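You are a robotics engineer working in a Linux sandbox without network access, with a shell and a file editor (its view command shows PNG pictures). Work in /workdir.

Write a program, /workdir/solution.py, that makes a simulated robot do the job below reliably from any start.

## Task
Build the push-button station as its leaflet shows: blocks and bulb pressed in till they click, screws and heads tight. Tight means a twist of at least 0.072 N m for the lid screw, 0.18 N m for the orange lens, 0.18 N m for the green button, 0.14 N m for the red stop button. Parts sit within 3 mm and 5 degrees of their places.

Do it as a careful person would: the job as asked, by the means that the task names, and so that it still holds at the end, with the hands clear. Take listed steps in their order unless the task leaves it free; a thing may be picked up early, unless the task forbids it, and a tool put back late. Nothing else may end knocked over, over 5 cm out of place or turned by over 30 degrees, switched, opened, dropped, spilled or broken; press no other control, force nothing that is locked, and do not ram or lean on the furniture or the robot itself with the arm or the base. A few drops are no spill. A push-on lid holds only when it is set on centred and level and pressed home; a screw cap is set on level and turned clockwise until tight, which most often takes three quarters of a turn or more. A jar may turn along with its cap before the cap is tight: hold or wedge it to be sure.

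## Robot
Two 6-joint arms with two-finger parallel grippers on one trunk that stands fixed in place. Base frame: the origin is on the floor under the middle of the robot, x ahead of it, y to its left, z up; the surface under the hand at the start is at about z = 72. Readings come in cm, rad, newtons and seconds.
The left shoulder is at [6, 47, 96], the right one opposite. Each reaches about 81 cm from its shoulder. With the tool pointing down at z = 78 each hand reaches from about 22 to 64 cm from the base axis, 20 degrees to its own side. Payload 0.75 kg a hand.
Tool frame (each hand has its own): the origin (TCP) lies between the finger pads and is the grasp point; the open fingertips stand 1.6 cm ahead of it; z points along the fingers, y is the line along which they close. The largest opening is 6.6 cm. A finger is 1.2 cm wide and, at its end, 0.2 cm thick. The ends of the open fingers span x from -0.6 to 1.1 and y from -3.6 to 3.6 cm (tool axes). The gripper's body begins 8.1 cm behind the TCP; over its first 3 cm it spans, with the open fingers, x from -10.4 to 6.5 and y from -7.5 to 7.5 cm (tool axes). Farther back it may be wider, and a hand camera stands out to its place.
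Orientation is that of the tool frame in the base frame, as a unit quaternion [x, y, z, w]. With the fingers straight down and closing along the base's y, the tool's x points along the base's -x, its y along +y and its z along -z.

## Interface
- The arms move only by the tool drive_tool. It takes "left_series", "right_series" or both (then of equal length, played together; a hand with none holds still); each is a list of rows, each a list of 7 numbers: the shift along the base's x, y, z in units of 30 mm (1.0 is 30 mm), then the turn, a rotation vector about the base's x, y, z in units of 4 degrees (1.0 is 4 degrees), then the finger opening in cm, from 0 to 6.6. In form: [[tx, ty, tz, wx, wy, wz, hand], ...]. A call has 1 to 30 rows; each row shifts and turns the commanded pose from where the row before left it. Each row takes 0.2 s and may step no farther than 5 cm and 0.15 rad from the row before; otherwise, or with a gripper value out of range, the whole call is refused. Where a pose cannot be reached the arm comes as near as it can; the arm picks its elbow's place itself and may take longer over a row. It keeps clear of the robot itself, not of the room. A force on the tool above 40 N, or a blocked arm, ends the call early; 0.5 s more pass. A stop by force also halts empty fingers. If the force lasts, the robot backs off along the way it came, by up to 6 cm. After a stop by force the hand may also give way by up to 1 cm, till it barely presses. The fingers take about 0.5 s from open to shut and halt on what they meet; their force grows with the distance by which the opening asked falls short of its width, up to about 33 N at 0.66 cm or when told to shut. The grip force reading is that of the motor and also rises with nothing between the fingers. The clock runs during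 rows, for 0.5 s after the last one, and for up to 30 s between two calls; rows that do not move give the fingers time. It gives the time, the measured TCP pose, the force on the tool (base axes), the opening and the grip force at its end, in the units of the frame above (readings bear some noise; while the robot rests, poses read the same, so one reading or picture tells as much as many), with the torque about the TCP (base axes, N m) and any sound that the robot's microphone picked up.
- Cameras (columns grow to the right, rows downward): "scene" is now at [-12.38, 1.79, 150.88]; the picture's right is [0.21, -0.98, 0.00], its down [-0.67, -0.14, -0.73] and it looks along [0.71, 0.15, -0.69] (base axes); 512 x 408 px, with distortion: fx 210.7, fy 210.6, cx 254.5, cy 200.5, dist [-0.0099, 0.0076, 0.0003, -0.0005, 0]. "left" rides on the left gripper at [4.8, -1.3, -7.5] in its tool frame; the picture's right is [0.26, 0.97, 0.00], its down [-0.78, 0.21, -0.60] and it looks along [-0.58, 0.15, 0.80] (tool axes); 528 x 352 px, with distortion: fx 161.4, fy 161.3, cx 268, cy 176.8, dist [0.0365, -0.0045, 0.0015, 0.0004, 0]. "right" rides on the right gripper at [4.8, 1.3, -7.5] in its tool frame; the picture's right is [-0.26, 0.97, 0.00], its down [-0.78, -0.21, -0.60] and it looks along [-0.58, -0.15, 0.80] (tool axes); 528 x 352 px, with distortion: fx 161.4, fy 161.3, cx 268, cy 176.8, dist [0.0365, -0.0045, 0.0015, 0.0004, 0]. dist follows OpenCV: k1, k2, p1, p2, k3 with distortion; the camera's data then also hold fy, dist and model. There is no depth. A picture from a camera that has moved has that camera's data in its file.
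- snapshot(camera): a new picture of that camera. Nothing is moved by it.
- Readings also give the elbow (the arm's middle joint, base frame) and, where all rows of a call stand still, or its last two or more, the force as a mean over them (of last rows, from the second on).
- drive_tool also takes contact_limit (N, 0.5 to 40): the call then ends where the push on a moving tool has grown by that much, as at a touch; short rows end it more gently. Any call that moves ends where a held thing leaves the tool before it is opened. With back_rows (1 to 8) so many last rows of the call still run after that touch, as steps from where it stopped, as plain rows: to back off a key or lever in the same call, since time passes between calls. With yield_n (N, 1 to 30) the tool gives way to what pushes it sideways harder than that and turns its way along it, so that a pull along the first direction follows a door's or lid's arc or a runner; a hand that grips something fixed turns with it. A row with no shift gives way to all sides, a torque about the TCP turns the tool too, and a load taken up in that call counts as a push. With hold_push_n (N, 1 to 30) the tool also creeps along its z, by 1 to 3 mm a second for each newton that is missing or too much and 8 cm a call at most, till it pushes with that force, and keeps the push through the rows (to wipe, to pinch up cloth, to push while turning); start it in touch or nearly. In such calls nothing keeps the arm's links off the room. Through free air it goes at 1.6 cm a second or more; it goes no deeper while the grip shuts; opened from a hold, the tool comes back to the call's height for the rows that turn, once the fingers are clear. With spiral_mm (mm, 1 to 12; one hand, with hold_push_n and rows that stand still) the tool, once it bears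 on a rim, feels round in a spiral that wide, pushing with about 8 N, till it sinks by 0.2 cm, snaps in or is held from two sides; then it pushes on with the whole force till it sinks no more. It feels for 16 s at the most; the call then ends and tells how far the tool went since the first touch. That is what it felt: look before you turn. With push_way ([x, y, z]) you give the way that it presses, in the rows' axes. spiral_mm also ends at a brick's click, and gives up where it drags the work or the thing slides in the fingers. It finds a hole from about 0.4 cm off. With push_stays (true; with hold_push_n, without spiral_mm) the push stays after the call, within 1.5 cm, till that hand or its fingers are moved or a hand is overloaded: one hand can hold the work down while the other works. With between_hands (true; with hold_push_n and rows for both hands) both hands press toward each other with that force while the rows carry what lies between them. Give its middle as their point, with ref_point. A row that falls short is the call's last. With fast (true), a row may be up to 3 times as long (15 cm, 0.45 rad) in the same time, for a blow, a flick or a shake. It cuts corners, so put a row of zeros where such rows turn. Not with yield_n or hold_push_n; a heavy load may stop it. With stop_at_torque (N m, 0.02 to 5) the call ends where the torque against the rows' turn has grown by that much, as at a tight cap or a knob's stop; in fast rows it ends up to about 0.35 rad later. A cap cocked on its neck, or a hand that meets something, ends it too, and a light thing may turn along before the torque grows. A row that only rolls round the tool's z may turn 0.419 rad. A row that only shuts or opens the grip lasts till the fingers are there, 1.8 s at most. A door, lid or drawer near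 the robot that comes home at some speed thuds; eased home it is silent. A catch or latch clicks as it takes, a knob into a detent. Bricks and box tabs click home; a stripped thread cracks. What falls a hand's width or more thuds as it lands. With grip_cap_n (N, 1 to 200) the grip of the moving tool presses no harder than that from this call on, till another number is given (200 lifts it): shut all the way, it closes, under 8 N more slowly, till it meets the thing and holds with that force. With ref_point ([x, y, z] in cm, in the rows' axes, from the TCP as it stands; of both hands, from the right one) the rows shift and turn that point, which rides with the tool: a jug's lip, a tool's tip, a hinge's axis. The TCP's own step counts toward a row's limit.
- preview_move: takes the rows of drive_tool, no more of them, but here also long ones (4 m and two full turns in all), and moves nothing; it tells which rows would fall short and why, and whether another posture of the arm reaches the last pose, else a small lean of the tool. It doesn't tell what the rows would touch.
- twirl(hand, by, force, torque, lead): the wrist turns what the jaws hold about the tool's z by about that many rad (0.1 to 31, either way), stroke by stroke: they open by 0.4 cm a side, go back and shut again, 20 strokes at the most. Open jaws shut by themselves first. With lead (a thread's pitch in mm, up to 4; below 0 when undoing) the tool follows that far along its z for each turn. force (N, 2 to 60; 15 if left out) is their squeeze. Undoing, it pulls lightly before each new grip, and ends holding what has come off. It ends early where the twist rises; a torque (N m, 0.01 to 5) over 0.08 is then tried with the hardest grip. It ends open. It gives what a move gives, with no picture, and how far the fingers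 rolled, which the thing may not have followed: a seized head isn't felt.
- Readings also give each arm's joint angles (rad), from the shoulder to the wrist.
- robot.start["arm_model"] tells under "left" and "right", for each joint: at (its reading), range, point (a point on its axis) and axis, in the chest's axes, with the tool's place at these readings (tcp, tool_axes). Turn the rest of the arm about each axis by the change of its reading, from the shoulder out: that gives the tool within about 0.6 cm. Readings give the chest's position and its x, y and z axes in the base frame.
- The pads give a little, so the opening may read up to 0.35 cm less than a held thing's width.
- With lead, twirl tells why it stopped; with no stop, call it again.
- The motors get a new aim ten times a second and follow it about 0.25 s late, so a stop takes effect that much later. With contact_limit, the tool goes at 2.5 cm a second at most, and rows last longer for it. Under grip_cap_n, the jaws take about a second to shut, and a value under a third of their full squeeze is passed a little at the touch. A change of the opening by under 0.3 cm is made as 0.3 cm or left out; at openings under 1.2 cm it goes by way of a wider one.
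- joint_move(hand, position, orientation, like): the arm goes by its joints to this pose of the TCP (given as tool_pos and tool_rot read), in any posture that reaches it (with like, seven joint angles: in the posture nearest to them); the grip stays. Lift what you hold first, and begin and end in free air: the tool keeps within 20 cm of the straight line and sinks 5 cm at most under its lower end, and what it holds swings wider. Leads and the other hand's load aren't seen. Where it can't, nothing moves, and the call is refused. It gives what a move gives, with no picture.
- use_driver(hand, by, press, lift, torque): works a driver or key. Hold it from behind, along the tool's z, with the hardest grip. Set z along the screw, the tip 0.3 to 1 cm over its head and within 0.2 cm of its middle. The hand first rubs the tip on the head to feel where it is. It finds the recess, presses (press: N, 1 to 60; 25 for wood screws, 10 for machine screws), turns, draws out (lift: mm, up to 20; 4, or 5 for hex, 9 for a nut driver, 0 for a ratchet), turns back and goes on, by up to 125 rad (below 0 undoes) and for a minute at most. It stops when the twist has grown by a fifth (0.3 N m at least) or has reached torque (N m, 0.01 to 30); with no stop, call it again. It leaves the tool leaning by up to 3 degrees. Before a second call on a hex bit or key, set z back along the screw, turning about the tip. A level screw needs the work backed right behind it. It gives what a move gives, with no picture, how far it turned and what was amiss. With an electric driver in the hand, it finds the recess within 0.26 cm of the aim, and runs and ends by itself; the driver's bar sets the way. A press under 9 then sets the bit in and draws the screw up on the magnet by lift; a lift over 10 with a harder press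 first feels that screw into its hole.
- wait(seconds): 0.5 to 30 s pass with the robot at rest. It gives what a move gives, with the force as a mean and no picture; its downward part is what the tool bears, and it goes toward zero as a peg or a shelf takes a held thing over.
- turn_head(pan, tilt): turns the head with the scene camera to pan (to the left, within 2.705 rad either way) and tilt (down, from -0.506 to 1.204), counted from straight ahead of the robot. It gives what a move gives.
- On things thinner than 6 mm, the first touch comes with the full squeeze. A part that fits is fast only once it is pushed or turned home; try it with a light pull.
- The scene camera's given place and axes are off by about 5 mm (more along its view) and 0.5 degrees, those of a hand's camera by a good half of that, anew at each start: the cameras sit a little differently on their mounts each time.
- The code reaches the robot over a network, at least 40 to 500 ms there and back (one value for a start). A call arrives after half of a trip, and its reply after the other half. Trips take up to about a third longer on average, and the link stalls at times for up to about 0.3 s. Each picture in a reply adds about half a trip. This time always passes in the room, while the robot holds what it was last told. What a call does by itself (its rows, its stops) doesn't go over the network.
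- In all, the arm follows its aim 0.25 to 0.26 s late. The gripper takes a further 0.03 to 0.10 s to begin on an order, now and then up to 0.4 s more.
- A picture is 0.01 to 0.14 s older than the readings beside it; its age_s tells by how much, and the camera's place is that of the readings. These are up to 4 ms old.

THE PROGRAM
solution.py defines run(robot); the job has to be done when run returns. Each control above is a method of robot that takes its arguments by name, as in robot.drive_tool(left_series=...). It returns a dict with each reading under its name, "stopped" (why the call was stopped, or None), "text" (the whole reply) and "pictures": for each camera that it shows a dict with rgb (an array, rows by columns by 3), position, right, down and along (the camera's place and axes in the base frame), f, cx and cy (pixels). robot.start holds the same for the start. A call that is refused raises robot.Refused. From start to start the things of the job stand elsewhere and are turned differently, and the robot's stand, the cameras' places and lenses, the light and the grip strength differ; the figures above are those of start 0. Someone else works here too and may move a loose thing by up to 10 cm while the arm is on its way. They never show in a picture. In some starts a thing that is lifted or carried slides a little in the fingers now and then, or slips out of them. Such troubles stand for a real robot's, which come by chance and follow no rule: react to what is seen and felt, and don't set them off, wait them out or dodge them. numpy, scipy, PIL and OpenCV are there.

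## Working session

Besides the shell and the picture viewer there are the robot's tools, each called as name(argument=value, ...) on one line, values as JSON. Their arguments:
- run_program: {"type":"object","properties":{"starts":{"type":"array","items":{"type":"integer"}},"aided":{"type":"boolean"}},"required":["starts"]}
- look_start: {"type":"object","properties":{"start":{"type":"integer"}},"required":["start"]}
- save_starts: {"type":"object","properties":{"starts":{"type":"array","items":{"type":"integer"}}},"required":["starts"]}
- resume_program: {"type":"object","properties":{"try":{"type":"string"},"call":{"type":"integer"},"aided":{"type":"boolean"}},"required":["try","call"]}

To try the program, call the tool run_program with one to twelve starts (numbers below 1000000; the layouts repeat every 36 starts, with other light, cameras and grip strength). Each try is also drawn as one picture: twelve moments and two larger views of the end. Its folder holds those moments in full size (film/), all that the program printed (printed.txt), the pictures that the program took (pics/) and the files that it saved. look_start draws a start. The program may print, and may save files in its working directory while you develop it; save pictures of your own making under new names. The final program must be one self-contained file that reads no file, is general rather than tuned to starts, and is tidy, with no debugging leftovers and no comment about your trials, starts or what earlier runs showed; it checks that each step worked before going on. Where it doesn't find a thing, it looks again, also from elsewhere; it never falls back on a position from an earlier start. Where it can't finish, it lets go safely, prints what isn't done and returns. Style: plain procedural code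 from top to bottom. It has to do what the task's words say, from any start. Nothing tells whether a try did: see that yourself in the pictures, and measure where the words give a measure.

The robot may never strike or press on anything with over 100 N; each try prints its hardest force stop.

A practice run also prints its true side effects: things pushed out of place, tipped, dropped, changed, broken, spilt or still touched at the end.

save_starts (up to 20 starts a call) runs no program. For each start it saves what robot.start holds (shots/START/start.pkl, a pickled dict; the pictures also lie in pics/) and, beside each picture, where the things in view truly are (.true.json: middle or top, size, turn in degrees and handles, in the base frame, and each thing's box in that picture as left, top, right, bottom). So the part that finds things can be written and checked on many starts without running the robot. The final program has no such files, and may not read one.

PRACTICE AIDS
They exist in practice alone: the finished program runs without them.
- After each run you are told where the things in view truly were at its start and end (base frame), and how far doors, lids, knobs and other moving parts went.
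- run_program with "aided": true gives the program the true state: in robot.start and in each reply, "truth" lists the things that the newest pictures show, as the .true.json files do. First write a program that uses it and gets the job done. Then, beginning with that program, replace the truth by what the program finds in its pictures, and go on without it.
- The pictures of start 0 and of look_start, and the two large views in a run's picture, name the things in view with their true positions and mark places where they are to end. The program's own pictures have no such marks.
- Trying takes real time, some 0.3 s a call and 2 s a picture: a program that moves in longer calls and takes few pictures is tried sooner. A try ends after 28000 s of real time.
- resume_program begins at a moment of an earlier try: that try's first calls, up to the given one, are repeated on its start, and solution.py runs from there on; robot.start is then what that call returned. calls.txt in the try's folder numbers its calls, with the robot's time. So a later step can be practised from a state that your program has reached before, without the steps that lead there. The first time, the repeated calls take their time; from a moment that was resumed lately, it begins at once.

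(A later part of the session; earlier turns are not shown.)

```bash
cd /workdir && wc -l src/* && cat src/00_head.py src/10_geometry.py src/20_shapes.py src/25_kit.py src/27_parts.py
```

```text
     9 src/00_head.py
   115 src/10_geometry.py
    86 src/20_shapes.py
    89 src/25_kit.py
    71 src/27_parts.py
   166 src/30_vision.py
   217 src/40_arm.py
    80 src/45_room.py
   221 src/50_survey.py
   301 src/60_finding.py
   133 src/70_planning.py
   181 src/80_handling.py
   204 src/85_fitting.py
    81 src/86_tightening.py
    97 src/87_station.py
   144 src/88_driver.py
    73 src/90_run.py
  2268 total
"""Builds the push-button station: blocks, bulb, lid, screws, legend plates and heads, in the leaflet's order."""

from itertools import product
from math import acos, atan2, cos, hypot, pi, radians, sin

import cv2
import numpy as np
from scipy.spatial import ConvexHull
from scipy.spatial.transform import Rotation
# ---------------------------------------------------------------- poses and arm geometry

X, Y, Z = np.eye(3)
DOWN = np.diag([-1.0, 1.0, -1.0])
SIDE = {"left": 1.0, "right": -1.0}
UPPER_ARM, FOREARM, HAND = np.array([5.955, 0.0, 30.0]), 30.0, 19.975
JOINT_LOW = np.array([-3.054, -1.815, 0.035, -3.054, -1.832, -3.054])
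JOINT_HIGH = np.array([3.054, 1.2217, 3.106, 3.054, 2.199, 3.054])


def unit(v):
    return np.asarray(v, float) / (np.linalg.norm(v, axis=-1, keepdims=True) + 1e-12)


def rot_x(a):
    return np.array([[1, 0, 0], [0, cos(a), -sin(a)], [0, sin(a), cos(a)]])


def rot_y(a):
    return np.array([[cos(a), 0, sin(a)], [0, 1, 0], [-sin(a), 0, cos(a)]])


def rot_z(a):
    return np.array([[cos(a), -sin(a), 0], [sin(a), cos(a), 0], [0, 0, 1]])


def rot(vector):
    return cv2.Rodrigues(np.asarray(vector, float))[0]


def rot_vector(R):
    return Rotation.from_matrix(R).as_rotvec()


def pose(R=np.eye(3), p=(0, 0, 0)):
    T = np.eye(4)
    T[:3, :3], T[:3, 3] = R, p
    return T


def shift(p):
    return pose(p=p)


def standing(x, y, z, yaw=0.0):
    return pose(rot_z(yaw), (x, y, z))


def yaw_of(T):
    return atan2(T[1, 0], T[0, 0])


def levelled(T, z):
    return standing(*T[:2, 3], z, yaw_of(T))


def inverse(T):
    return pose(T[:3, :3].T, -T[:3, :3].T @ T[:3, 3])


def apply(T, points):
    """Points moved by a pose, or by each of a stack of poses."""
    return np.asarray(points, float) @ np.swapaxes(T[..., :3, :3], -1, -2) + (T[:3, 3] if T.ndim == 2 else T[:, None, :3, 3])


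def nudge(T, step):
    """T shifted by step[:3] and turned about its own origin by step[3:]."""
    return pose(rot(step[3:]) @ T[:3, :3], T[:3, 3] + step[:3])


def difference(A, B):
    """The step that nudges B onto A."""
    return np.r_[A[:3, 3] - B[:3, 3], rot_vector(A[:3, :3] @ B[:3, :3].T)]


def shoulder(hand):
    return np.array([6.0, 47.0 * SIDE[hand], 96.0])


def arm_chain(hand, q):
    """The tool pose, and the axis and a point of each joint."""
    way = -SIDE[hand]
    waist = rot_z(way * q[0])
    elbow = shoulder(hand) + waist @ rot_y(q[1]) @ UPPER_ARM
    forearm = waist @ rot_y(q[1] + q[2]) @ rot_z(way * q[3])
    wrist = elbow + FOREARM * forearm[:, 2]
    tool = forearm @ rot_y(q[4]) @ rot_z(way * q[5])
    axes = [way * Z, waist[:, 1], waist[:, 1], way * forearm[:, 2], forearm[:, 1], way * tool[:, 2]]
    points = [shoulder(hand), shoulder(hand), elbow, wrist, wrist, wrist]
    return pose(tool, wrist + HAND * tool[:, 2]), np.array(axes), np.array(points)


def forward(hand, q):
    return arm_chain(hand, q)[0]


def jacobian(hand, q):
    T, axes, points = arm_chain(hand, q)
    return np.vstack([np.cross(axes, T[:3, 3] - points).T, axes.T])


def joints_for(hand, T):
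    """Joint angles (elbow up, wrist bent down) for one or many tool poses; beyond reach the arm is straight."""
    way, upper, bend = -SIDE[hand], hypot(UPPER_ARM[0], UPPER_ARM[2]), atan2(UPPER_ARM[0], UPPER_ARM[2])
    x, y, z = np.moveaxis(T[..., :3, 3] - HAND * T[..., :3, 2] - shoulder(hand), -1, 0)
    fold = np.arccos(np.clip((x * x + y * y + z * z - upper ** 2 - FOREARM ** 2) / (2 * upper * FOREARM), -1, 1))
    heading = np.arctan2(y, x)
    lean = np.arctan2(np.hypot(x, y), z) - np.arctan2(FOREARM * np.sin(fold), upper + FOREARM * np.cos(fold))
    cos_h, sin_h, cos_p, sin_p = (f(a)[..., None] for a in (heading, lean + fold) for f in (np.cos, np.sin))
    outward = cos_h * T[..., 0, :3] + sin_h * T[..., 1, :3]
    under = cos_p * outward - sin_p * T[..., 2, :3]
    aside = cos_h * T[..., 1, :3] - sin_h * T[..., 0, :3]
    along = sin_p * outward + cos_p * T[..., 2, :3]
    return np.stack([way * heading, lean - bend, fold + bend, way * np.arctan2(aside[..., 2], under[..., 2]),
                     np.arccos(along[..., 2].clip(-1, 1)), way * np.arctan2(along[..., 1], -along[..., 0])], axis=-1)
# ---------------------------------------------------------------- shapes
# A shape has "edges" (rows of point, direction, the two face normals, sharpness and length)
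# and "solids" (convex bodies, as their corners and their face planes).

def edge_rows(a, b, normal_1, normal_2, sharp, spacing):
    a, b = np.asarray(a, float), np.asarray(b, float)
    length = np.linalg.norm(b - a)
    count = max(1, round(length / spacing))
    points = a + np.outer((np.arange(count) + 0.5) / count, b - a)
    return np.c_[points, np.tile(np.r_[unit(b - a), normal_1, normal_2, sharp, length / count], (count, 1))]


def join(*shapes):
    return {"edges": np.vstack([s["edges"] for s in shapes]), "solids": [b for s in shapes for b in s["solids"]]}


def moved(shape, T):
    edges, R = shape["edges"].copy(), T[:3, :3]
    edges[:, :12] = (edges[:, :12].reshape(-1, 3) @ R.T).reshape(-1, 12)
    edges[:, :3] += T[:3, 3]
    back = inverse(T)
    return {"edges": edges, "solids": [(apply(T, corners), planes @ back) for corners, planes in shape["solids"]]}


def detail(shape, point, radius):
    """A shape with only those of its edges that lie near a point."""
    return {**shape, "edges": shape["edges"][np.linalg.norm(shape["edges"][:, :3] - point, axis=1) < radius]}


def hull(corners):
    """A convex body without edges: it only hides things and stands in the way."""
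    found = ConvexHull(corners)
    planes = np.unique(found.equations.round(5), axis=0)
    return {"edges": np.zeros((0, 14)), "solids": [(found.points[found.vertices], planes)]}


def filler(xs, ys, zs):
    return hull([(x, y, z) for x in xs for y in ys for z in zs])


def rectangle(xs, ys):
    return [(xs[0], ys[0]), (xs[1], ys[0]), (xs[1], ys[1]), (xs[0], ys[1])]


def circle(x, y, radius, count=24):
    return [(x + radius * cos(2 * pi * k / count), y + radius * sin(2 * pi * k / count)) for k in range(count)]


def marking(outline, z, spacing=0.3, closed=True):
    """A line that is seen from above."""
    pairs = zip(outline, outline[1:] + outline[:1] * closed)
    return {"edges": np.vstack([edge_rows((*a, z), (*b, z), Z, Z, 1, spacing) for a, b in pairs]), "solids": []}


def prism(outline, zs, spacing=0.25):
    """The edges of an upright body with an anticlockwise outline."""
    points = np.c_[outline, np.zeros(len(outline))]
    following = np.roll(points, -1, axis=0)
    normals = unit(np.cross(following - points, Z))
    rows = []
    for k, (a, b) in enumerate(zip(points, following)):
        rows += [edge_rows(a + zs[0] * Z, b + zs[0] * Z, normals[k], -Z, 1, spacing),
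                 edge_rows(a + zs[1] * Z, b + zs[1] * Z, normals[k], Z, 1, spacing),
                 edge_rows(a + zs[0] * Z, a + zs[1] * Z, normals[k], normals[k - 1], 1, spacing)]
    return {"edges": np.vstack(rows), "solids": []}


def box(xs, ys, zs, spacing=0.25):
    return join(prism(rectangle(xs, ys), zs, spacing), filler(xs, ys, zs))


def lathe(profile, sharp=(), count=32, spacing=0.15):
    """A convex turned body from (radius, z) pairs, bottom to top; sharp lists the rims that show as lines."""
    profile = np.array(profile, float)
    steps = np.diff(profile, axis=0)
    slopes = np.vstack([[0, -1], unit(np.c_[steps[:, 1], -steps[:, 0]]), [0, 1]])
    half = pi / count
    ahead, behind = rot_z(half), rot_z(-half)
    points = np.c_[profile[:, 0] * (1 + half ** 2 / 3), 0 * profile[:, 0], profile[:, 1]]
    normals = np.c_[slopes[:, 0], 0 * slopes[:, 0], slopes[:, 1]]
    rows = [edge_rows(behind @ p, ahead @ p, normals[k], normals[k + 1], k in sharp, 9) for k, p in enumerate(points)]
    rows += [edge_rows(ahead @ a, ahead @ b, n, ahead @ ahead @ n, 0, spacing)
             for a, b, n in zip(points, points[1:], normals[1:])]
    wedge = {"edges": np.vstack(rows), "solids": []}
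    body = hull([(*xy, z) for radius, z in profile for xy in circle(0, 0, radius, 12)])
    return join(body, *[moved(wedge, pose(rot_z(2 * half * k))) for k in range(count)])
# ---------------------------------------------------------------- the kit and the gripper (cm)
# Each part has its origin in the middle of its foot, z up and x away from the robot, as it sits in the station.

TABLE, BOARD_TOP = 72.0, 72.9
PITCH, SCREW_SPAN, SEAT_FLOOR, CASE_TOP, LID_TOP, COLLAR_TOP, TOWER_TOP = 4.6, 7.8, 1.1, 3.46, 2.88, 3.86, 3.28
RING, SHANK, SCREW_LENGTH = 0.18, 3.62, 3.98


def block_shape(*extras):
    outline = [(-1.89, 0), (1.89, 0), (1.89, 2.14), (0.89, 2.14), (0.89, TOWER_TOP), (-0.89, TOWER_TOP),
               (-0.89, 2.14), (-1.89, 2.14)]
    return join(moved(prism(outline, (-0.89, 0.89)), pose(rot_x(pi / 2))),
                filler((-1.89, 1.89), (-0.89, 0.89), (0, 2.14)), filler((-0.89, 0.89), (-0.89, 0.89), (2, TOWER_TOP)),
                *extras)


def case_shape():
    shapes = [box((-5.44, 5.44), (-11.44, 11.44), (0, 0.63), 0.5), filler((-1, 1), (8.8, 10.6), (0.8, 3)),
              filler((-2.3, 2.3), (-6.7, 6.7), (0, 1.45)), prism(rectangle((-2.9, 2.9), (-8.8, 8.8)), (0.63, CASE_TOP), 0.5)]
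    for side in (1, -1):
        shapes += [filler((2.3 * side, 2.9 * side), (-6.7, 6.7), (0, 3.85)),
                   filler((-2.9, 2.9), (6.7 * side, 8.8 * side), (0, CASE_TOP)),
                   filler((-2, 2), (6.4 * side, 6.7 * side), (3.2, 3.85)),
                   marking(circle(0, SCREW_SPAN * side, 0.28, 10), CASE_TOP)]
    for y in (-PITCH, 0, PITCH):
        shapes += [marking(rectangle((-a, a), (y - b, y + b)), 1.53, 0.4) for a, b in ((1.92, 0.95), (2.17, 1.19))]
    return join(*shapes)


def lid_shape():
    collar = join(lathe([(1.09, LID_TOP), (1.09, COLLAR_TOP)], (0,), 24, 0.3), marking(circle(0, 0, 0.76), COLLAR_TOP))
    return join(box((-2.9, 2.9), (-8.8, 8.8), (0, LID_TOP), 0.5),
                *[moved(collar, shift(y * Y)) for y in (-PITCH, 0, PITCH)],
                *[marking(circle(0, y, 0.29, 10), LID_TOP) for y in (-SCREW_SPAN, SCREW_SPAN)])


def plate_shape():
    rim, bore = circle(0, 0, 1.56, 40), circle(0, 0, 1.13, 40)
    ring = [hull([(*line[k - j], z) for line in (rim, bore) for j in (0, 2, 4) for z in (0, RING)]) for k in range(0, 40, 4)]
    return join(box((-2.89, -1.76), (-1.53, 1.53), (0, 0.84), 0.2), filler((-1.76, -1.2), (-1.53, 1.53), (0, 0.14)), *ring,
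                marking(rim[-15:] + rim[:16], RING, closed=False), marking(bore, RING),
                *[marking([(-1.2, 1.05 * side), (-1.2, 1.53 * side), (-1.76, 1.53 * side)], 0.14, 0.2, False)
                  for side in (1, -1)])


def fingers(gap):
    return join(*[moved(FINGER, np.diag([1.0, side, 1, 1]) @ shift(gap / 2 * Y)) for side in (1, -1)])


BOARD = join(marking(rectangle((-16.4, 16.4), (-36.88, 36.88)), 0, 1.0), filler((-16.5, 16.5), (-37, 37), (-0.9, -0.01)),
             box((-0.48, 2.5), (-23, -15), (0, 2.38), 0.5))
CASE, LID, PLATE = case_shape(), lid_shape(), plate_shape()
RIBS = join(*[marking([(-2.7, y + aside), (-1.4, y + aside)], LID_TOP + 0.05, closed=False)
              for y in (-PITCH, 0, PITCH) for aside in (-1.72, 1.72)])
SWITCH_BLOCK = block_shape(box((-0.29, 0.29), (-0.29, 0.29), (TOWER_TOP, 3.78)))
LAMP_BLOCK = block_shape(marking(circle(0, 0, 0.49, 16), TOWER_TOP))
BULB = join(lathe([(0.6, 1.05), (0.59, 2.13), (0.36, 2.56)], (0, 2), 24), lathe([(0.44, 0), (0.44, 1.05)], (), 24))
SCREW = join(lathe([(0.42, SHANK), (0.42, 3.9), (0.35, SCREW_LENGTH)], (), 24), lathe([(0.23, 0), (0.23, SHANK)], (), 16))
LENS = join(lathe([(1.46, 1.18), (1.43, 2.04), (0.9, 2.55), (0.3, 2.7)], (0,)), lathe([(1.48, 0), (1.48, 1.18)]))
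GREEN_BUTTON = join(lathe([(1.5, 1.12), (1.5, 1.45)], (0,)), lathe([(1.1, 1.45), (1.1, 1.84)], (1,)),
                    lathe([(1.5, 0), (1.5, 1.12)]))
STOP_BUTTON = join(lathe([(1.48, 1.53), (1.88, 1.74), (1.88, 2.46), (1.3, 2.8), (0.3, 2.88)], (0,)),
                   lathe([(1.48, 0), (1.48, 1.53)]))
SCREWDRIVER = join(lathe([(0.68, 10.2), (1.12, 10.5), (1.32, 11.0), (1.26, 12.72)], (3,), 24, 0.3),
                   lathe([(1.65, 18.9), (1.6, 19.65), (1.2, 20.2), (0.5, 20.4)], (0,), 24, 0.3),
                   lathe([(1.26, 12.72), (1.55, 14.3), (1.62, 15.5), (1.65, 18.9)], (), 24, 0.5),
                   lathe([(0.05, 0), (0.2, 0.35), (0.21, 1.45)], (), 12), lathe([(0.25, 1.45), (0.25, 10.2)], (), 12, 0.4))

SCREW_HOLES = np.array([(1, -16.8, 3), (1, -21.2, 3)])
BULB_HOLDER = filler((-7.5, -4.5), (15.7, 18.7), (0, 0.8))
LABEL = filler((-16.3, -14.8), (-5.8, 5.8), (-0.2, 0.1))
LEAFLET = moved(marking(rectangle((0, 30), (-21, 21)), 0, 1.0), pose(rot_y(radians(-60)), 0.5 * Z))
EASEL = join(*[filler((x - 0.5, 19), (-21.5, 21.5), (0, min(1.75 * x + 5, 27))) for x in np.arange(0, 15, 2.5)])
DECK = filler((-20, 19), (-62, 62), (TABLE, 83.4))
DRIVER_BAY = filler((4, 30), (-55, -12), (0, 1))
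FIXTURES = join(BOARD, BULB_HOLDER, LABEL)

PAD_X, FINGER_TIP = 0.32, 1.6
FINGER_LINES = [((0.81, 0, 1.6), (-0.17, 0, 1.6)), ((-0.17, -0.01, 1.6), (-2.52, 0.646, -4.986)),
                ((0.825, 0.227, 1.587), (1.828, 2.365, -3.386)), ((0.214, 0.206, -0.224), (0.984, 0.622, -4.282)),
                ((-1.643, 0.729, -5.591), (1.649, 0.757, -5.576))]
FINGER = join({"edges": np.vstack([edge_rows(a, b, X, -X, 1, 0.12) for a, b in FINGER_LINES]), "solids": []},
              hull([(0.9, -0.06, 1.66), (-0.27, -0.06, 1.66), (0.9, 0.28, 1.66), (-0.27, 0.28, 1.66), (2.15, 0.5, -4),
                    (1.95, 2.55, -3.7), (-2.75, 0.62, -5.4), (-2.5, 2.7, -5.4), (-1.9, 2.5, -3.6), (2, 0.65, -5.6)]),
              hull([(x, y, z) for x, z in ((1.9, -3.7), (2.8, -4.6), (2.85, -5.4), (2.2, -7.5), (-2.2, -7.5), (-2.6, -5.4))
                    for y in (0.55, 2.8)]))
RAIL = filler((-2, 1.5), (-8, 8), (-9, -6.7))
MOUNT = {"left": pose(rot_z(radians(75.16)) @ rot_x(radians(-36.62)), (4.93, -1.35, -7.43)),
         "right": pose(rot_z(radians(104.84)) @ rot_x(radians(-36.64)), (4.86, 1.16, -7.48))}
# ---------------------------------------------------------------- the parts

def kind(shape, tinted, rests, turns, entry, proud, grips, steady=2, bites=(0.5, 0.28)):
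    """A kind of part.

    tinted: how many of its solids carry its colour. rests: the sides that it can rest on, each as its own upward
    direction; it may be put down on the first steady ones. turns: in how many turns it looks the same.
    entry: how high over its place it meets the rim. proud: how high it may stand before it is pressed or screwed home.
    grips: for each the middle, the closing axis, the width and a cost. bites: how far the fingertips reach past that middle.
    """
    corners = np.vstack([corners for corners, _ in shape["solids"]])
    middle = (corners.min(0) + corners.max(0)) / 2
    return {"shape": shape, "paint": [(solid[0], k < tinted) for k, solid in enumerate(shape["solids"])],
            "rests": unit(rests), "steady": steady, "turns": turns, "entry": entry, "proud": proud, "grips": grips,
            "corners": corners, "middle": middle, "radius": np.linalg.norm(corners - middle, axis=1).max(),
            "bites": bites, "creep": 0.11, "lying height": 0.55 * np.ptp(corners, axis=0).min()}


def block_kind(shape, height):
    grips = [((0, 0, 2.95), X, 1.78, 0), ((0, 0, 2.3), Y, 1.78, 0), ((0, 0, 1.2), Y, 1.78, 0.2), ((0, 0, 1.2), X, 3.78, 0.2),
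             ((1.75, 0, 1.07), Z, 2.14, 0.8), ((1.55, 0, 1.07), Z, 2.14, 0.7), ((0, 0, height / 2), Z, height, 0.5)]
    for side in (1, -1):
        diagonals = [((1.89, 0, 0), (-1.89, 0, 2.14)), ((1.89, 0, 0), (-0.89, 0, TOWER_TOP)), ((1.89, 0.89, 1.2), (-1.89, -0.89, 1.2))]
        grips += [((a + b) / 2, unit(a - b), np.linalg.norm(a - b) - 0.1, 3) for a, b in np.multiply(diagonals, (side, 1, 1))]
    return {**kind(shape, 2, [Z, Y, X], 2, 0.43, 0.24, grips), "margin": 0.2}


def head_kind(shape, tinted, height, width, lean):
    head = kind(shape, tinted, [Z, X + lean * Z, -Z], ROUND, 0.8, 0.45, [((0, 0, height), Y, width, 0)])
    head["paint"].append((np.c_[circle(0, 0, 1.05, 12), np.zeros(12)], True))
    return head


ROUND = 24
LAMP, SWITCH = block_kind(LAMP_BLOCK, TOWER_TOP), block_kind(SWITCH_BLOCK, 3.78)
PILOT_BULB = kind(BULB, 1, [X, Z], ROUND, 0.85, 0.66, [((0, 0, 1.75), Y, 1.18, 0)], 1)
COVER = kind(LID, 1, [Z], 1, 0.39, 0.05, [((0, 0, 3.6), axis, 2.18, 0) for axis in (X, Y)])
LID_SCREW = kind(SCREW, 2, [X + 0.055 * Z], ROUND, SHANK, 0.8, [((0, 0, 3.8), Y, 0.86, 0), ((0.18, 0, 3.62), Y, 0.86, 1)])
LEGEND = kind(PLATE, 12, [Z, X, -Z - 0.2 * X], 1, 0.98, 0.1,
              [((-2.33, 0, 0.7), Y, 3.06, 0), ((-2.33, 0, 0.2), Y, 3.06, 0.2)]
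              + [((-2.33, y, 0.8), X, 1.13, 0.5 + abs(y)) for y in (-1, 0, 1)])
GREY_LEGEND = {**LEGEND, "paint": LEGEND["paint"] + [(np.c_[rectangle((-2.7, -1.95), (-1.4, 1.4)), [0.85] * 4], False)]}
FACE = CASE_TOP + LID_TOP

KIT = {
    "white lamp block": {**LAMP, "colour": "white", "place": (0, PITCH, SEAT_FLOOR)},
    "green switch block": {**SWITCH, "colour": "green", "place": (0, 0, SEAT_FLOOR)},
    "red switch block": {**SWITCH, "colour": "red", "place": (0, -PITCH, SEAT_FLOOR)},
    "bulb": {**PILOT_BULB, "colour": "cream", "place": (0, PITCH, SEAT_FLOOR + TOWER_TOP - 0.85)},
    "lid": {**COVER, "colour": "yellow", "place": (0, 0, CASE_TOP)},
    "right screw": {**LID_SCREW, "colour": "steel", "place": (0, -SCREW_SPAN, FACE - SHANK)},
    "left screw": {**LID_SCREW, "colour": "steel", "place": (0, SCREW_SPAN, FACE - SHANK)},
    "black plate": {**GREY_LEGEND, "colour": "black", "place": (0, 0, FACE)},
    "white plate": {**GREY_LEGEND, "colour": "white", "place": (0, PITCH, FACE)},
    "red plate": {**LEGEND, "colour": "red", "place": (0, -PITCH, FACE)},
    "green button": {**head_kind(GREEN_BUTTON, 2, 0.9, 3.0, 0), "colour": "green", "place": (0, 0, FACE + RING)},
    "orange lens": {**head_kind(LENS, 1, 1.2, 2.96, 0), "colour": "orange", "place": (0, PITCH, FACE + RING)},
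    "red stop button": {**head_kind(STOP_BUTTON, 1, 2.1, 3.76, 0.23), "colour": "red", "place": (0, -PITCH, FACE + RING)},
}
DRIVER = kind(SCREWDRIVER, 2, [X + 0.059 * Z], ROUND, 0.3, 0, [((0, 0, 17), Y, 3.27, 0)], bites=(1.2,))
PARTS = {**KIT, "screwdriver": {**DRIVER, "colour": "red", "creep": 0.25}}
SCREWS, PLATES = ["right screw", "left screw"], ["black plate", "white plate", "red plate"]
USUAL_SPOTS = {"right screw": SCREW_HOLES, "left screw": SCREW_HOLES, "screwdriver": [(9, -24.5, 1.2)]}
SNAPS = ["white lamp block", "green switch block", "red switch block", "bulb"]

# For what is screwed in: the twist that is asked for, the height of the fingertips over the foot, and the width there.
HEADS = {"green button": (0.18, 0.95, 3.0), "orange lens": (0.18, 1.0, 2.96), "red stop button": (0.14, 1.85, 3.76)}
THREADS = {**HEADS, **dict.fromkeys(SCREWS, (0.072, 3.72, 0.86))}

STATION = {"shape": join(CASE, *[moved(part["shape"], shift(part["place"])) for part in KIT.values()]),
           "bites": (0.5, 0.28), "grips": [((0, y, 2.6), X, 5.8, 0) for y in (-7, 7)]}
```

```bash
cd /workdir && cat src/30_vision.py src/40_arm.py src/45_room.py
```

```text
# ---------------------------------------------------------------- fitting shapes to pictures
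# A view holds a picture, its lens, its camera's pose and the solids that ride in front of it.

def light_of(rgb):
    """A picture in linear light, in which a blurred edge is symmetric."""
    return cv2.GaussianBlur(255 * (rgb.astype(np.float32) / 255) ** 2.2, (0, 0), 0.5)


def view_of(picture):
    lens = np.array([[picture["f"], 0, picture["cx"]], [0, picture.get("fy", picture["f"]), picture["cy"]], [0, 0, 1]])
    axes = Rotation.from_matrix(np.c_[picture["right"], picture["down"], picture["along"]]).as_matrix()
    rgb = np.asarray(picture["rgb"], np.uint8)
    return {"rgb": rgb, "tone": light_of(rgb), "lens": lens, "dist": np.array(picture.get("dist", [0] * 5), float),
            "camera": pose(axes, picture["position"]), "solids": []}


def project(view, points):
    """Pixels and depths of points in the base frame."""
    local = (np.asarray(points, float) - view["camera"][:3, 3]) @ view["camera"][:3, :3]
    depth = np.maximum(local[..., 2], 1e-3)
    x, y = np.clip(local[..., 0] / depth, -2.2, 2.2), np.clip(local[..., 1] / depth, -1.6, 1.6)
    k1, k2, p1, p2 = view["dist"][:4]
    r2 = x * x + y * y
    scale = 1 + k1 * r2 + k2 * r2 * r2
    bent = np.stack([x * scale + 2 * p1 * x * y + p2 * (r2 + 2 * x * x),
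                     y * scale + 2 * p2 * x * y + p1 * (r2 + 2 * y * y)], axis=-1)
    return bent * view["lens"].diagonal()[:2] + view["lens"][:2, 2], local[..., 2]


def rays(view, pixels):
    flat = cv2.undistortPoints(np.asarray(pixels, float).reshape(-1, 1, 2), view["lens"], view["dist"])[:, 0]
    return unit(np.c_[flat, np.ones(len(flat))] @ view["camera"][:3, :3].T)


def on_level(view, pixels, z):
    """Where the lines of sight through pixels meet the height z."""
    eye, way = view["camera"][:3, 3], rays(view, pixels)
    return eye + way * ((z - eye[2]) / np.minimum(way[:, 2:], -1e-3))


def in_picture(view, pixels, depth, margin=4):
    rows, columns = view["rgb"].shape[:2]
    return (depth > 2) & (pixels > margin).all(-1) & (pixels < (columns - margin, rows - margin)).all(-1)


def first_hit(eye, points, solids, inset=0.02):
    """At what share of the way from the eye to each point the first solid is met; 1 if none is."""
    shares = np.ones(len(points))
    sight = points - eye
    way = unit(sight)
    for corners, planes in solids:
        middle = corners.mean(0)
        radius2, offset = ((corners - middle) ** 2).sum(1).max(), middle - eye
        near = np.flatnonzero(offset @ offset - (way @ offset) ** 2 < radius2)
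        if len(near):
            rate = planes[:, :3] @ sight[near].T + 1e-12
            crossing = -(planes[:, :3] @ eye + planes[:, 3] + inset)[:, None] / rate
            enter, leave = np.where(rate < 0, crossing, 0).max(0).clip(0), np.where(rate > 0, crossing, 1).min(0)
            shares[near] = np.minimum(shares[near], np.where(enter < leave, enter, 1))
    return shares


def hidden(eye, points, solids, inset=0.02):
    """Which points lie behind or inside one of the solids."""
    return first_hit(eye, points, solids, inset) < 1


def sample(image, pixels):
    return cv2.remap(image, pixels.astype(np.float32), None, cv2.INTER_LINEAR, borderMode=cv2.BORDER_REPLICATE)


def visible_edges(view, shape, T, others=()):
    """Numbers of the edge rows that the camera can see when the shape is at T."""
    edges, eye = shape["edges"], apply(inverse(T), view["camera"][:3, 3])
    sight = eye - edges[:, :3]
    first, second = (sight * edges[:, 6:9]).sum(1) > 0, (sight * edges[:, 9:12]).sum(1) > 0
    keep = np.flatnonzero((first != second) | (first & (edges[:, 12] > 0)))
    keep = keep[in_picture(view, *project(view, apply(T, edges[keep, :3])))]
    keep = keep[~hidden(eye, edges[keep, :3], shape["solids"])]
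    return keep[~hidden(view["camera"][:3, 3], apply(T, edges[keep, :3]), view["solids"] + list(others))]


def edge_pixels(view, edges, T):
    """For edge rows: points, pixels, normals in the picture, and the length in pixels that each stands for."""
    points = apply(T, edges[:, :3])
    pixels = project(view, points)[0]
    along = (project(view, points + 0.01 * edges[:, 3:6] @ T[:3, :3].T)[0] - pixels) / 0.01
    return points, pixels, unit(along[:, ::-1] * (1, -1)), np.linalg.norm(along, axis=1) * edges[:, 13]


def edge_candidates(view, pixels, normals, reach):
    """Offsets along the normals, and strengths (0 to 1), of the three clearest steps in colour near each pixel."""
    steps = np.arange(-reach - 1.5, reach + 1.6, 0.5)
    line = pixels[:, None] + steps[None, :, None] * normals[:, None]
    aside = (normals[:, ::-1] * (1, -1))[:, None]
    strips = [sample(view["tone"], line + k * aside) for k in (-1, 0, 1)]
    profile = sum(strips) / 3
    across = np.linalg.norm(profile[:, 4:] + profile[:, 3:-1] - profile[:, 1:-3] - profile[:, :-4], axis=2) / 3
    along = np.linalg.norm(strips[2] - strips[0], axis=2)[:, 3:-3] / 2
    before, here, after = across[:, :-2], across[:, 1:-1], across[:, 2:]
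    contrast = np.maximum(here - 1.2 * along, 0) * 20 / (profile[:, 3:-3].mean(2) + 2) ** 0.75
    peaks = np.where((here > before) & (here >= after), contrast, 0)
    best = np.argsort(-peaks, axis=1)[:, :3]
    offsets = steps[3:-3] + 0.25 * (after - before) / np.maximum(2 * here - before - after, 1e-6)
    strength = np.take_along_axis(peaks, best, 1)
    return np.take_along_axis(offsets, best, 1).clip(-99, 99), strength ** 2 / (strength ** 2 + 3.0 ** 2)


def pixel_gradient(view, points, pixels, normals):
    """How far each pixel moves along its normal for a shift of its point."""
    return np.stack([((project(view, points + 0.01 * axis)[0] - pixels) * normals).sum(1) / 0.01
                     for axis in np.eye(3)], axis=1)


def edge_evidence(view, shape, T, reach, others=()):
    """For each visible edge: how it moves in the picture as T is nudged, the steps in colour near it, its weight."""
    edges = shape["edges"][visible_edges(view, shape, T, others)]
    if not len(edges):
        return np.zeros((0, 6)), np.zeros((0, 3)), np.zeros((0, 3)), np.zeros(0)
    points, pixels, normals, spans = edge_pixels(view, edges, T)
    gradient = pixel_gradient(view, points, pixels, normals)
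    slopes = np.c_[gradient, np.cross(points - T[:3, 3], gradient)]
    return (slopes, *edge_candidates(view, pixels, normals, reach), np.minimum(spans, 6))


def best_step(evidence, known, pull, reach):
    """The step that best explains the evidence and the prior residuals; the share of edges found; their length."""
    slopes, offsets, strengths, weights = map(np.concatenate, zip(*evidence))
    step = np.zeros(slopes.shape[1])
    for width in np.geomspace(0.7 * reach, max(0.2 * reach, 0.5), 6):
        match = strengths * np.exp(-0.5 * ((offsets - (slopes @ step)[:, None]) / width) ** 2)
        share = match / (match.sum(1, keepdims=True) + 0.15) * (weights / (6 * width ** 2))[:, None]
        normal = (slopes.T * share.sum(1)) @ slopes + pull.T @ pull + 1e-3 * np.eye(len(step))
        step = np.linalg.solve(normal, slopes.T @ (share * offsets).sum(1) - pull.T @ known)
    match = strengths * np.exp(-0.5 * ((offsets - (slopes @ step)[:, None]) / 0.7) ** 2)
    return step, match.max(1) @ weights / (weights.sum() + 1e-9), weights.sum()


def fit(views, shape, T, prior, reaches=(6, 3, 2), others=()):
    """Moves a shape from T onto the edges in the views.

    prior(T) gives residuals, in standard deviations, for what else is known about the pose.
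    Returns the pose, the share of the visible edges that were found, and their length in pixels.
    """
    for reach in reaches:
        known = prior(T)
        pull = np.stack([(prior(nudge(T, 1e-4 * axis)) - known) / 1e-4 for axis in np.eye(6)], axis=1)
        evidence = [edge_evidence(view, shape, T, reach, others) for view in views]
        step, found, length = best_step(evidence, known, pull, reach)
        T = nudge(T, step)
    return T, found, length


def best_fit(results):
    return max(results, key=lambda result: result[1])


def near_pose(T0, shift_sd, turn_sd):
    """A prior that ties a pose to T0 (cm and degrees, one number or one for each base axis)."""
    spread = np.r_[np.ones(3) * shift_sd, np.radians(np.ones(3) * turn_sd)]
    return lambda T: difference(T, T0) / spread


def edges_found(views, shape, T, others=()):
    """The share of a shape's edges that show where they would be at T."""
    return fit(views, shape, T, near_pose(T, 0.03, 0.3), (2,), others)[1]
# ---------------------------------------------------------------- the arms: readings, errors and fine motion
# An arm's "errors" are the shift (3) and tilt (2) of its base, its joint offsets (6) and its camera's offset (6).

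ERROR_SPREAD = np.r_[0.5, 0.5, 0.4, np.radians([0.5, 0.5, 0.8, 0.7, 0.7, 3, 3, 3]), 0.3, 0.3, 0.5, np.radians([0.3] * 3)]
FRICTION = np.array([5.2, 12, 7, 2, 3, 5]) / 1000
SAG = np.array([0, 0.40, 0.52, 0.8, 1.0, 0]) / 1000
STIFFNESS = np.array([43, 250, 227, 78, 60, 10.4])


class Setback(Exception):
    """A step did not work and has to be begun again."""


def new_arm(hand):
    return {"hand": hand, "errors": np.zeros(17), "play": np.zeros(6), "opening": 6.6, "aim": None, "synced": False,
            "holds": None, "in hand": None, "as gripped": None, "shunned": []}


def base_of(hand, errors):
    return shift(shoulder(hand) + errors[:3]) @ pose(rot([*errors[3:5], 0])) @ shift(-shoulder(hand))


def tool_at(hand, errors, q):
    return base_of(hand, errors) @ forward(hand, q + errors[5:11])


def camera_at(hand, errors, q):
    return tool_at(hand, errors, q) @ nudge(MOUNT[hand], errors[11:17])


def tool_pose(arm, q=None):
    """Where the tool truly is at the joint readings q, or now."""
    return tool_at(arm["hand"], arm["errors"], arm["q"] if q is None else q)


def readings_for(arm, T):
    """The joint readings at which the tool truly is at T."""
    return joints_for(arm["hand"], inverse(base_of(arm["hand"], arm["errors"])) @ T) - arm["errors"][5:11]


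def blend(hand, angles, T):
    """Joint angles from two noisy readings of them: the angles themselves and a tool pose."""
    trust = 1 / np.r_[[0.012] * 3, [0.0008] * 3]
    rows = np.vstack([jacobian(hand, angles) * trust[:, None], np.eye(6) / 0.0005])
    return angles + np.linalg.lstsq(rows, np.r_[difference(T, forward(hand, angles)) * trust, np.zeros(6)], rcond=None)[0]


def take_readings(cell, reply):
    for hand, arm in cell["arms"].items():
        T = pose(Rotation.from_quat(reply[hand + "_tool_rot"]).as_matrix(), reply[hand + "_tool_pos"])
        arm["q"] = blend(hand, np.array(reply[hand + "_joint angles"])[[0, 1, 3, 4, 5, 6]], T)
        arm["gap"] = reply[hand + "_finger_gap"]
        arm["force"] = np.array(reply.get(hand + "_mean force", reply[hand + "_wrist_force"]), float)
        arm["moment"] = np.array(reply[hand + "_moment"], float)
    cell["clicks"] += sum("snap" in line or "click" in line for line in reply["text"].split("\n") if line.startswith("heard"))


def rows_between(hand, start, end):
    """Rows that follow the straight line between two sets of joint angles."""
    roll_only = np.abs(end - start)[:5].max() < 1e-6
    count = 1
    while True:
        poses = [forward(hand, start + (end - start) * k / count) for k in range(count + 1)]
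        steps = np.array([difference(b, a) for a, b in zip(poses, poses[1:])])
        excess = max(np.linalg.norm(steps[:, :3], axis=1).max() / 4.0,
                     np.linalg.norm(steps[:, 3:], axis=1).max() / (0.4 if roll_only else 0.145))
        if excess <= 1:
            return np.c_[steps[:, :3] / 3, np.degrees(steps[:, 3:]) / 4].tolist()
        count = max(count + 1, int(count * excess))


def drive(cell, arm, aims, opening=None, **limits):
    """Sends the motors through the joint aims. Returns why the arm stopped early, or None."""
    hand, rows = arm["hand"], []
    if opening is not None:
        arm["opening"] = float(np.clip(opening, 0, 6.6))
    for aim in aims:
        rows += [row + [arm["opening"]] for row in rows_between(hand, arm["aim"], aim)]
        arm["aim"] = aim
    for first in range(0, len(rows), 30):
        reply = cell["robot"].drive_tool(**{hand + "_series": rows[first:first + 30]}, **limits)
        take_readings(cell, reply)
        stop = reply["stopped"] or ("out of reach" if "out of reach" in reply["text"] else None)
        if stop:
            arm["aim"], arm["synced"] = arm["q"].copy(), False
            return stop
    return None


def sag(hand, q):
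    """What has to be added to joint aims to bear the arm's own weight."""
    T, axes, points = arm_chain(hand, q)
    return SAG * (axes * np.cross(apply(T, (0.6, 0, -10.5)) - points, Z)).sum(1)


def synchronise(cell, arm):
    """In free air: gives the motors an aim that is known exactly, where the arm is. A straight wrist is bent."""
    aim = arm["q"] + sag(arm["hand"], arm["q"])
    if aim[4] < 0.12:
        aim = np.r_[aim[:3] - 0.15 * Y, 0, 0.4, 0]
    T = forward(arm["hand"], aim)
    try:
        reply = cell["robot"].joint_move(hand=arm["hand"], position=T[:3, 3].tolist(), like=np.insert(aim, 2, 0).tolist(),
                                         orientation=Rotation.from_matrix(T[:3, :3]).as_quat().tolist())
    except cell["robot"].Refused:
        arm["aim"] = arm["q"].copy() if arm["aim"] is None else arm["aim"]
        return
    take_readings(cell, reply)
    arm["aim"], arm["synced"] = aim, not reply["stopped"]


def send(cell, arm, aims, opening=None):
    stop = drive(cell, arm, aims, opening)
    if stop:
        raise Setback(f"the {arm['hand']} arm stopped: {stop}")


def aims_along(arm, path, push):
    """The joint aims that take an arm through a path of joint readings, against its weight and its friction, as it pushes."""
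    aims = []
    for before, q in zip([arm["q"], *path], path):
        arm["play"] = np.clip(arm["play"] + (q - before) / FRICTION, -1, 1)
        aims.append(q + sag(arm["hand"], q) + FRICTION * arm["play"] + bearing(arm, push, q))
    return aims


def follow(cell, arm, path, opening=None, push=np.zeros(3)):
    send(cell, arm, aims_along(arm, path, push), opening)


def glide(cell, arm, T):
    """Takes the tool to T along a straight line, to within some millimetres."""
    start = tool_pose(arm)
    step = difference(T, start)
    count = int(np.linalg.norm(step[:3]) / 1.5 + np.linalg.norm(step[3:]) / 0.14) + 1
    follow(cell, arm, [readings_for(arm, nudge(start, step * (k + 1) / count)) for k in range(count)])


def shift_command(cell, arm, ways, opening=None):
    """Shifts the commanded pose by each of the ways, all counted from where it is now."""
    command = forward(arm["hand"], arm["aim"])
    send(cell, arm, [joints_for(arm["hand"], shift(way) @ command) for way in ways], opening)


def relax(cell, arm):
    """Takes the strain off the arm, so that it does not spring aside as the fingers open."""
    send(cell, arm, [arm["q"] + sag(arm["hand"], arm["q"])] * 2)
    arm["play"] = np.zeros(6)


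def set_fingers(cell, arm, opening, rows=2):
    send(cell, arm, [arm["aim"]] * rows, opening)


def align(cell, arm, T, point, tolerance, up=Z):
    """In free air: comes down onto T again and again, till a point of the tool is over its place.

    Friction and the coarse steps of the motors spoil small corrections. So each try comes the same way,
    from above and from one side, with the same commanded orientation. Returns by how much the point is off.
    """
    hand, q = arm["hand"], readings_for(arm, T)
    aside = unit(np.cross(Z, T[:3, 3] - shoulder(hand)))
    rates = np.linalg.solve(jacobian(hand, q), np.c_[np.r_[-up, 0, 0, 0], np.r_[-aside, 0, 0, 0]])
    side = 1 if rates[0, 0] * rates[0, 1] >= 0 else -1
    play = (rates @ (1.5, 0.7 * side) / FRICTION).clip(-1, 1)
    command = forward(hand, q + sag(hand, q) + FRICTION * play)
    ways = [2.0 * up, 2.2 * up + 0.8 * side * aside, 2.2 * up + 0.8 * side * aside] + [k * up for k in (2.0, 1.2, 0.7, 0.3, 0)]
    for tries in range(10):
        send(cell, arm, [joints_for(hand, shift(way) @ command) for way in ways])
        arm["play"] = play
        miss = apply(tool_pose(arm), point) - apply(T, point)
        if np.linalg.norm(miss - (miss @ up) * up) < tolerance * (1 + tries / 8) and -0.15 < miss @ up < 0.3:
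            break
        if miss @ up > 0.3 and arm["force"] @ up > 14:
            raise Setback(f"the {hand} hand has met something on its way down")
        command = shift(-miss * max(1 - 0.2 * tries, 0.5)) @ command
    return miss


def bears(arm):
    return arm["force"][2] > 4


def lower(cell, arm, point, goal, up=Z, give=0.45, gently=False):
    """Comes down till a point of the tool is level with the goal, or till it bears on something.

    Returns how high above the goal it has stayed.
    """
    height, lost = (apply(tool_pose(arm), point) - goal) @ up, 0
    for _ in range(25):
        if height < 0.06 or lost > give or (gently and bears(arm)):
            break
        step = np.clip(0.7 * height, 0.14, 0.2 if gently else 0.25 if lost > 0.15 else 0.45)
        shift_command(cell, arm, [-step * up])
        before, height = height, (apply(tool_pose(arm), point) - goal) @ up
        lost = max(0, lost + step - 1.3 * (before - height))
    return height


def bearing(arm, force, q=None):
    """What has to be added to the joint aims for the tool to exert a force (N), at the joint readings q or now."""
    return jacobian(arm["hand"], arm["q"] if q is None else q)[:3].T @ force / 100 / STIFFNESS


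def photograph(cell, arm):
    hand = arm["hand"]
    view = view_of(cell["robot"].snapshot(camera=hand)["pictures"][hand])
    view.update(hand=hand, gap=arm["gap"], q=blend(hand, arm["q"], view["camera"] @ inverse(MOUNT[hand])))
    return place_view(view, arm["errors"])


def place_view(view, errors):
    """Puts a hand's picture, and the fingers in it, where they truly were."""
    view["tool"] = tool_at(view["hand"], errors, view["q"])
    view["camera"] = camera_at(view["hand"], errors, view["q"])
    view["solids"] = moved(join(fingers(view["gap"]), RAIL), view["tool"])["solids"]
    return view
# ---------------------------------------------------------------- what stands in the way
# A relief is a map of the highest thing over each spot of the bench.

MAP_CORNER, MAP_STEP, MAP_SIZE = np.array([10.0, -70.0]), 0.2, (450, 700)
BODY_POINTS = np.array([(x, y, -8.1) for x in np.linspace(-10.4, 6.5, 7) for y in np.linspace(-7.5, 7.5, 6)]
                       + list(product((-10.4, 6.5), (-7.5, 0, 7.5), [-11.1])) + list(product((-5, 5), (-4, 4), [-20])))

RAIL_AND_CAMERAS = np.array([*product((-2.3, 2.3), np.linspace(-7.8, 7.8, 6), (-6.7, -11.1)),
                             *product(np.linspace(-10.6, 6.5, 7), (-2.5, 2.5), (-7.6, -11.1))])


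def finger_points(gap):
    return np.array([(x, side * (gap / 2 + y), 1.6 - back)
                     for back in (0, 0.3, 0.6, 1, 1.5, 2.1, 2.8, 3.6, 4.6, 6.2) for side in (1, -1)
                     for x in np.linspace(-0.17 - 0.36 * back, 0.81 + 0.28 * back, 3)
                     for y in (0.1 * back, min(0.22 + 0.43 * back, 2.8))])


def solids_of(cell, name):
    shape, T = {"board": FIXTURES, "case": CASE, "leaflet": EASEL}.get(name) or PARTS[name]["shape"], cell["poses"][name]
    back = inverse(T)
    return [(apply(T, corners), planes @ back) for corners, planes in shape["solids"]]


def solids_about(cell, without=()):
    """The solids of the robot's deck and of everything that is known to stand on the bench."""
    return [solid for name in cell["poses"] if name not in without for solid in solids_of(cell, name)] + DECK["solids"]


def station_shape(cell):
    return join(CASE, *[moved(PARTS[name]["shape"], T) for name, T in cell["fitted"].items()])


def move_station(cell, T):
    """Notes a new pose of the case, and with it of all that is fitted to it."""
    case = levelled(T, BOARD_TOP)
    cell["poses"].update({name: case @ place for name, place in cell["fitted"].items()}, case=case)


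def raised(heights, solids):
    """A relief with some more solids on it."""
    added = np.full(MAP_SIZE, TABLE, np.float32)
    for corners, _ in sorted(solids, key=lambda solid: solid[0][:, 2].max()):
        outline = cv2.convexHull(((corners[:, 1::-1] - MAP_CORNER[::-1]) / MAP_STEP * 16).astype(np.int32))
        cv2.fillConvexPoly(added, outline, corners[:, 2].max(), shift=4)
    return np.maximum(heights, added)


def relief(cell, without=()):
    """The relief as it is ("fine") and with a margin ("wide")."""
    fine = raised(TABLE, solids_about(cell, without))
    return {"fine": fine, "wide": cv2.dilate(fine, cv2.getStructuringElement(cv2.MORPH_ELLIPSE, (17, 17)))}


def height_at(heights, points):
    cells = np.rint((points[..., :2] - MAP_CORNER) / MAP_STEP).astype(int)
    return heights[cells[..., 0].clip(0, MAP_SIZE[0] - 1), cells[..., 1].clip(0, MAP_SIZE[1] - 1)]


def clearance(heights, T, points):
    """How high above a relief the lowest of some points is, for one pose of them or for many."""
    placed = apply(T, points)
    return (placed[..., 2] - height_at(heights, placed)).min(-1)


def travel(cell, arm, T, opening=None):
    """Takes the tool to T by its joints, lifting it and what it holds over all that lies on the way."""
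    if not arm["synced"]:
        synchronise(cell, arm)
    start, end = arm["q"], readings_for(arm, T)
    path = np.linspace(start, end, int((np.abs(end - start) / (0.06, 0.06, 0.1, 0.14, 0.12, 0.14)).max()) + 2)
    cloud = [finger_points(arm["gap"]), BODY_POINTS] + ([] if opening is None else [finger_points(opening)])
    if arm["holds"]:
        cloud.append(apply(arm["in hand"], PARTS[arm["holds"]]["shape"]["edges"][::4, :3]))
    room, tools = relief(cell)["wide"], np.array([tool_pose(arm, q) for q in path])
    lifts = np.pad((1.5 - clearance(room, tools, np.vstack(cloud))).clip(0, 15), 1)
    lifts = np.max([lifts[:-2], lifts[1:-1], lifts[2:]], axis=0)
    lifts = np.minimum(np.maximum.accumulate(lifts), np.maximum.accumulate(lifts[::-1])[::-1])
    path[:, 1] -= lifts / np.linalg.norm((tools[:, :3, 3] - shoulder(arm["hand"]))[:, :2], axis=1)
    follow(cell, arm, [*path, end], opening)
```

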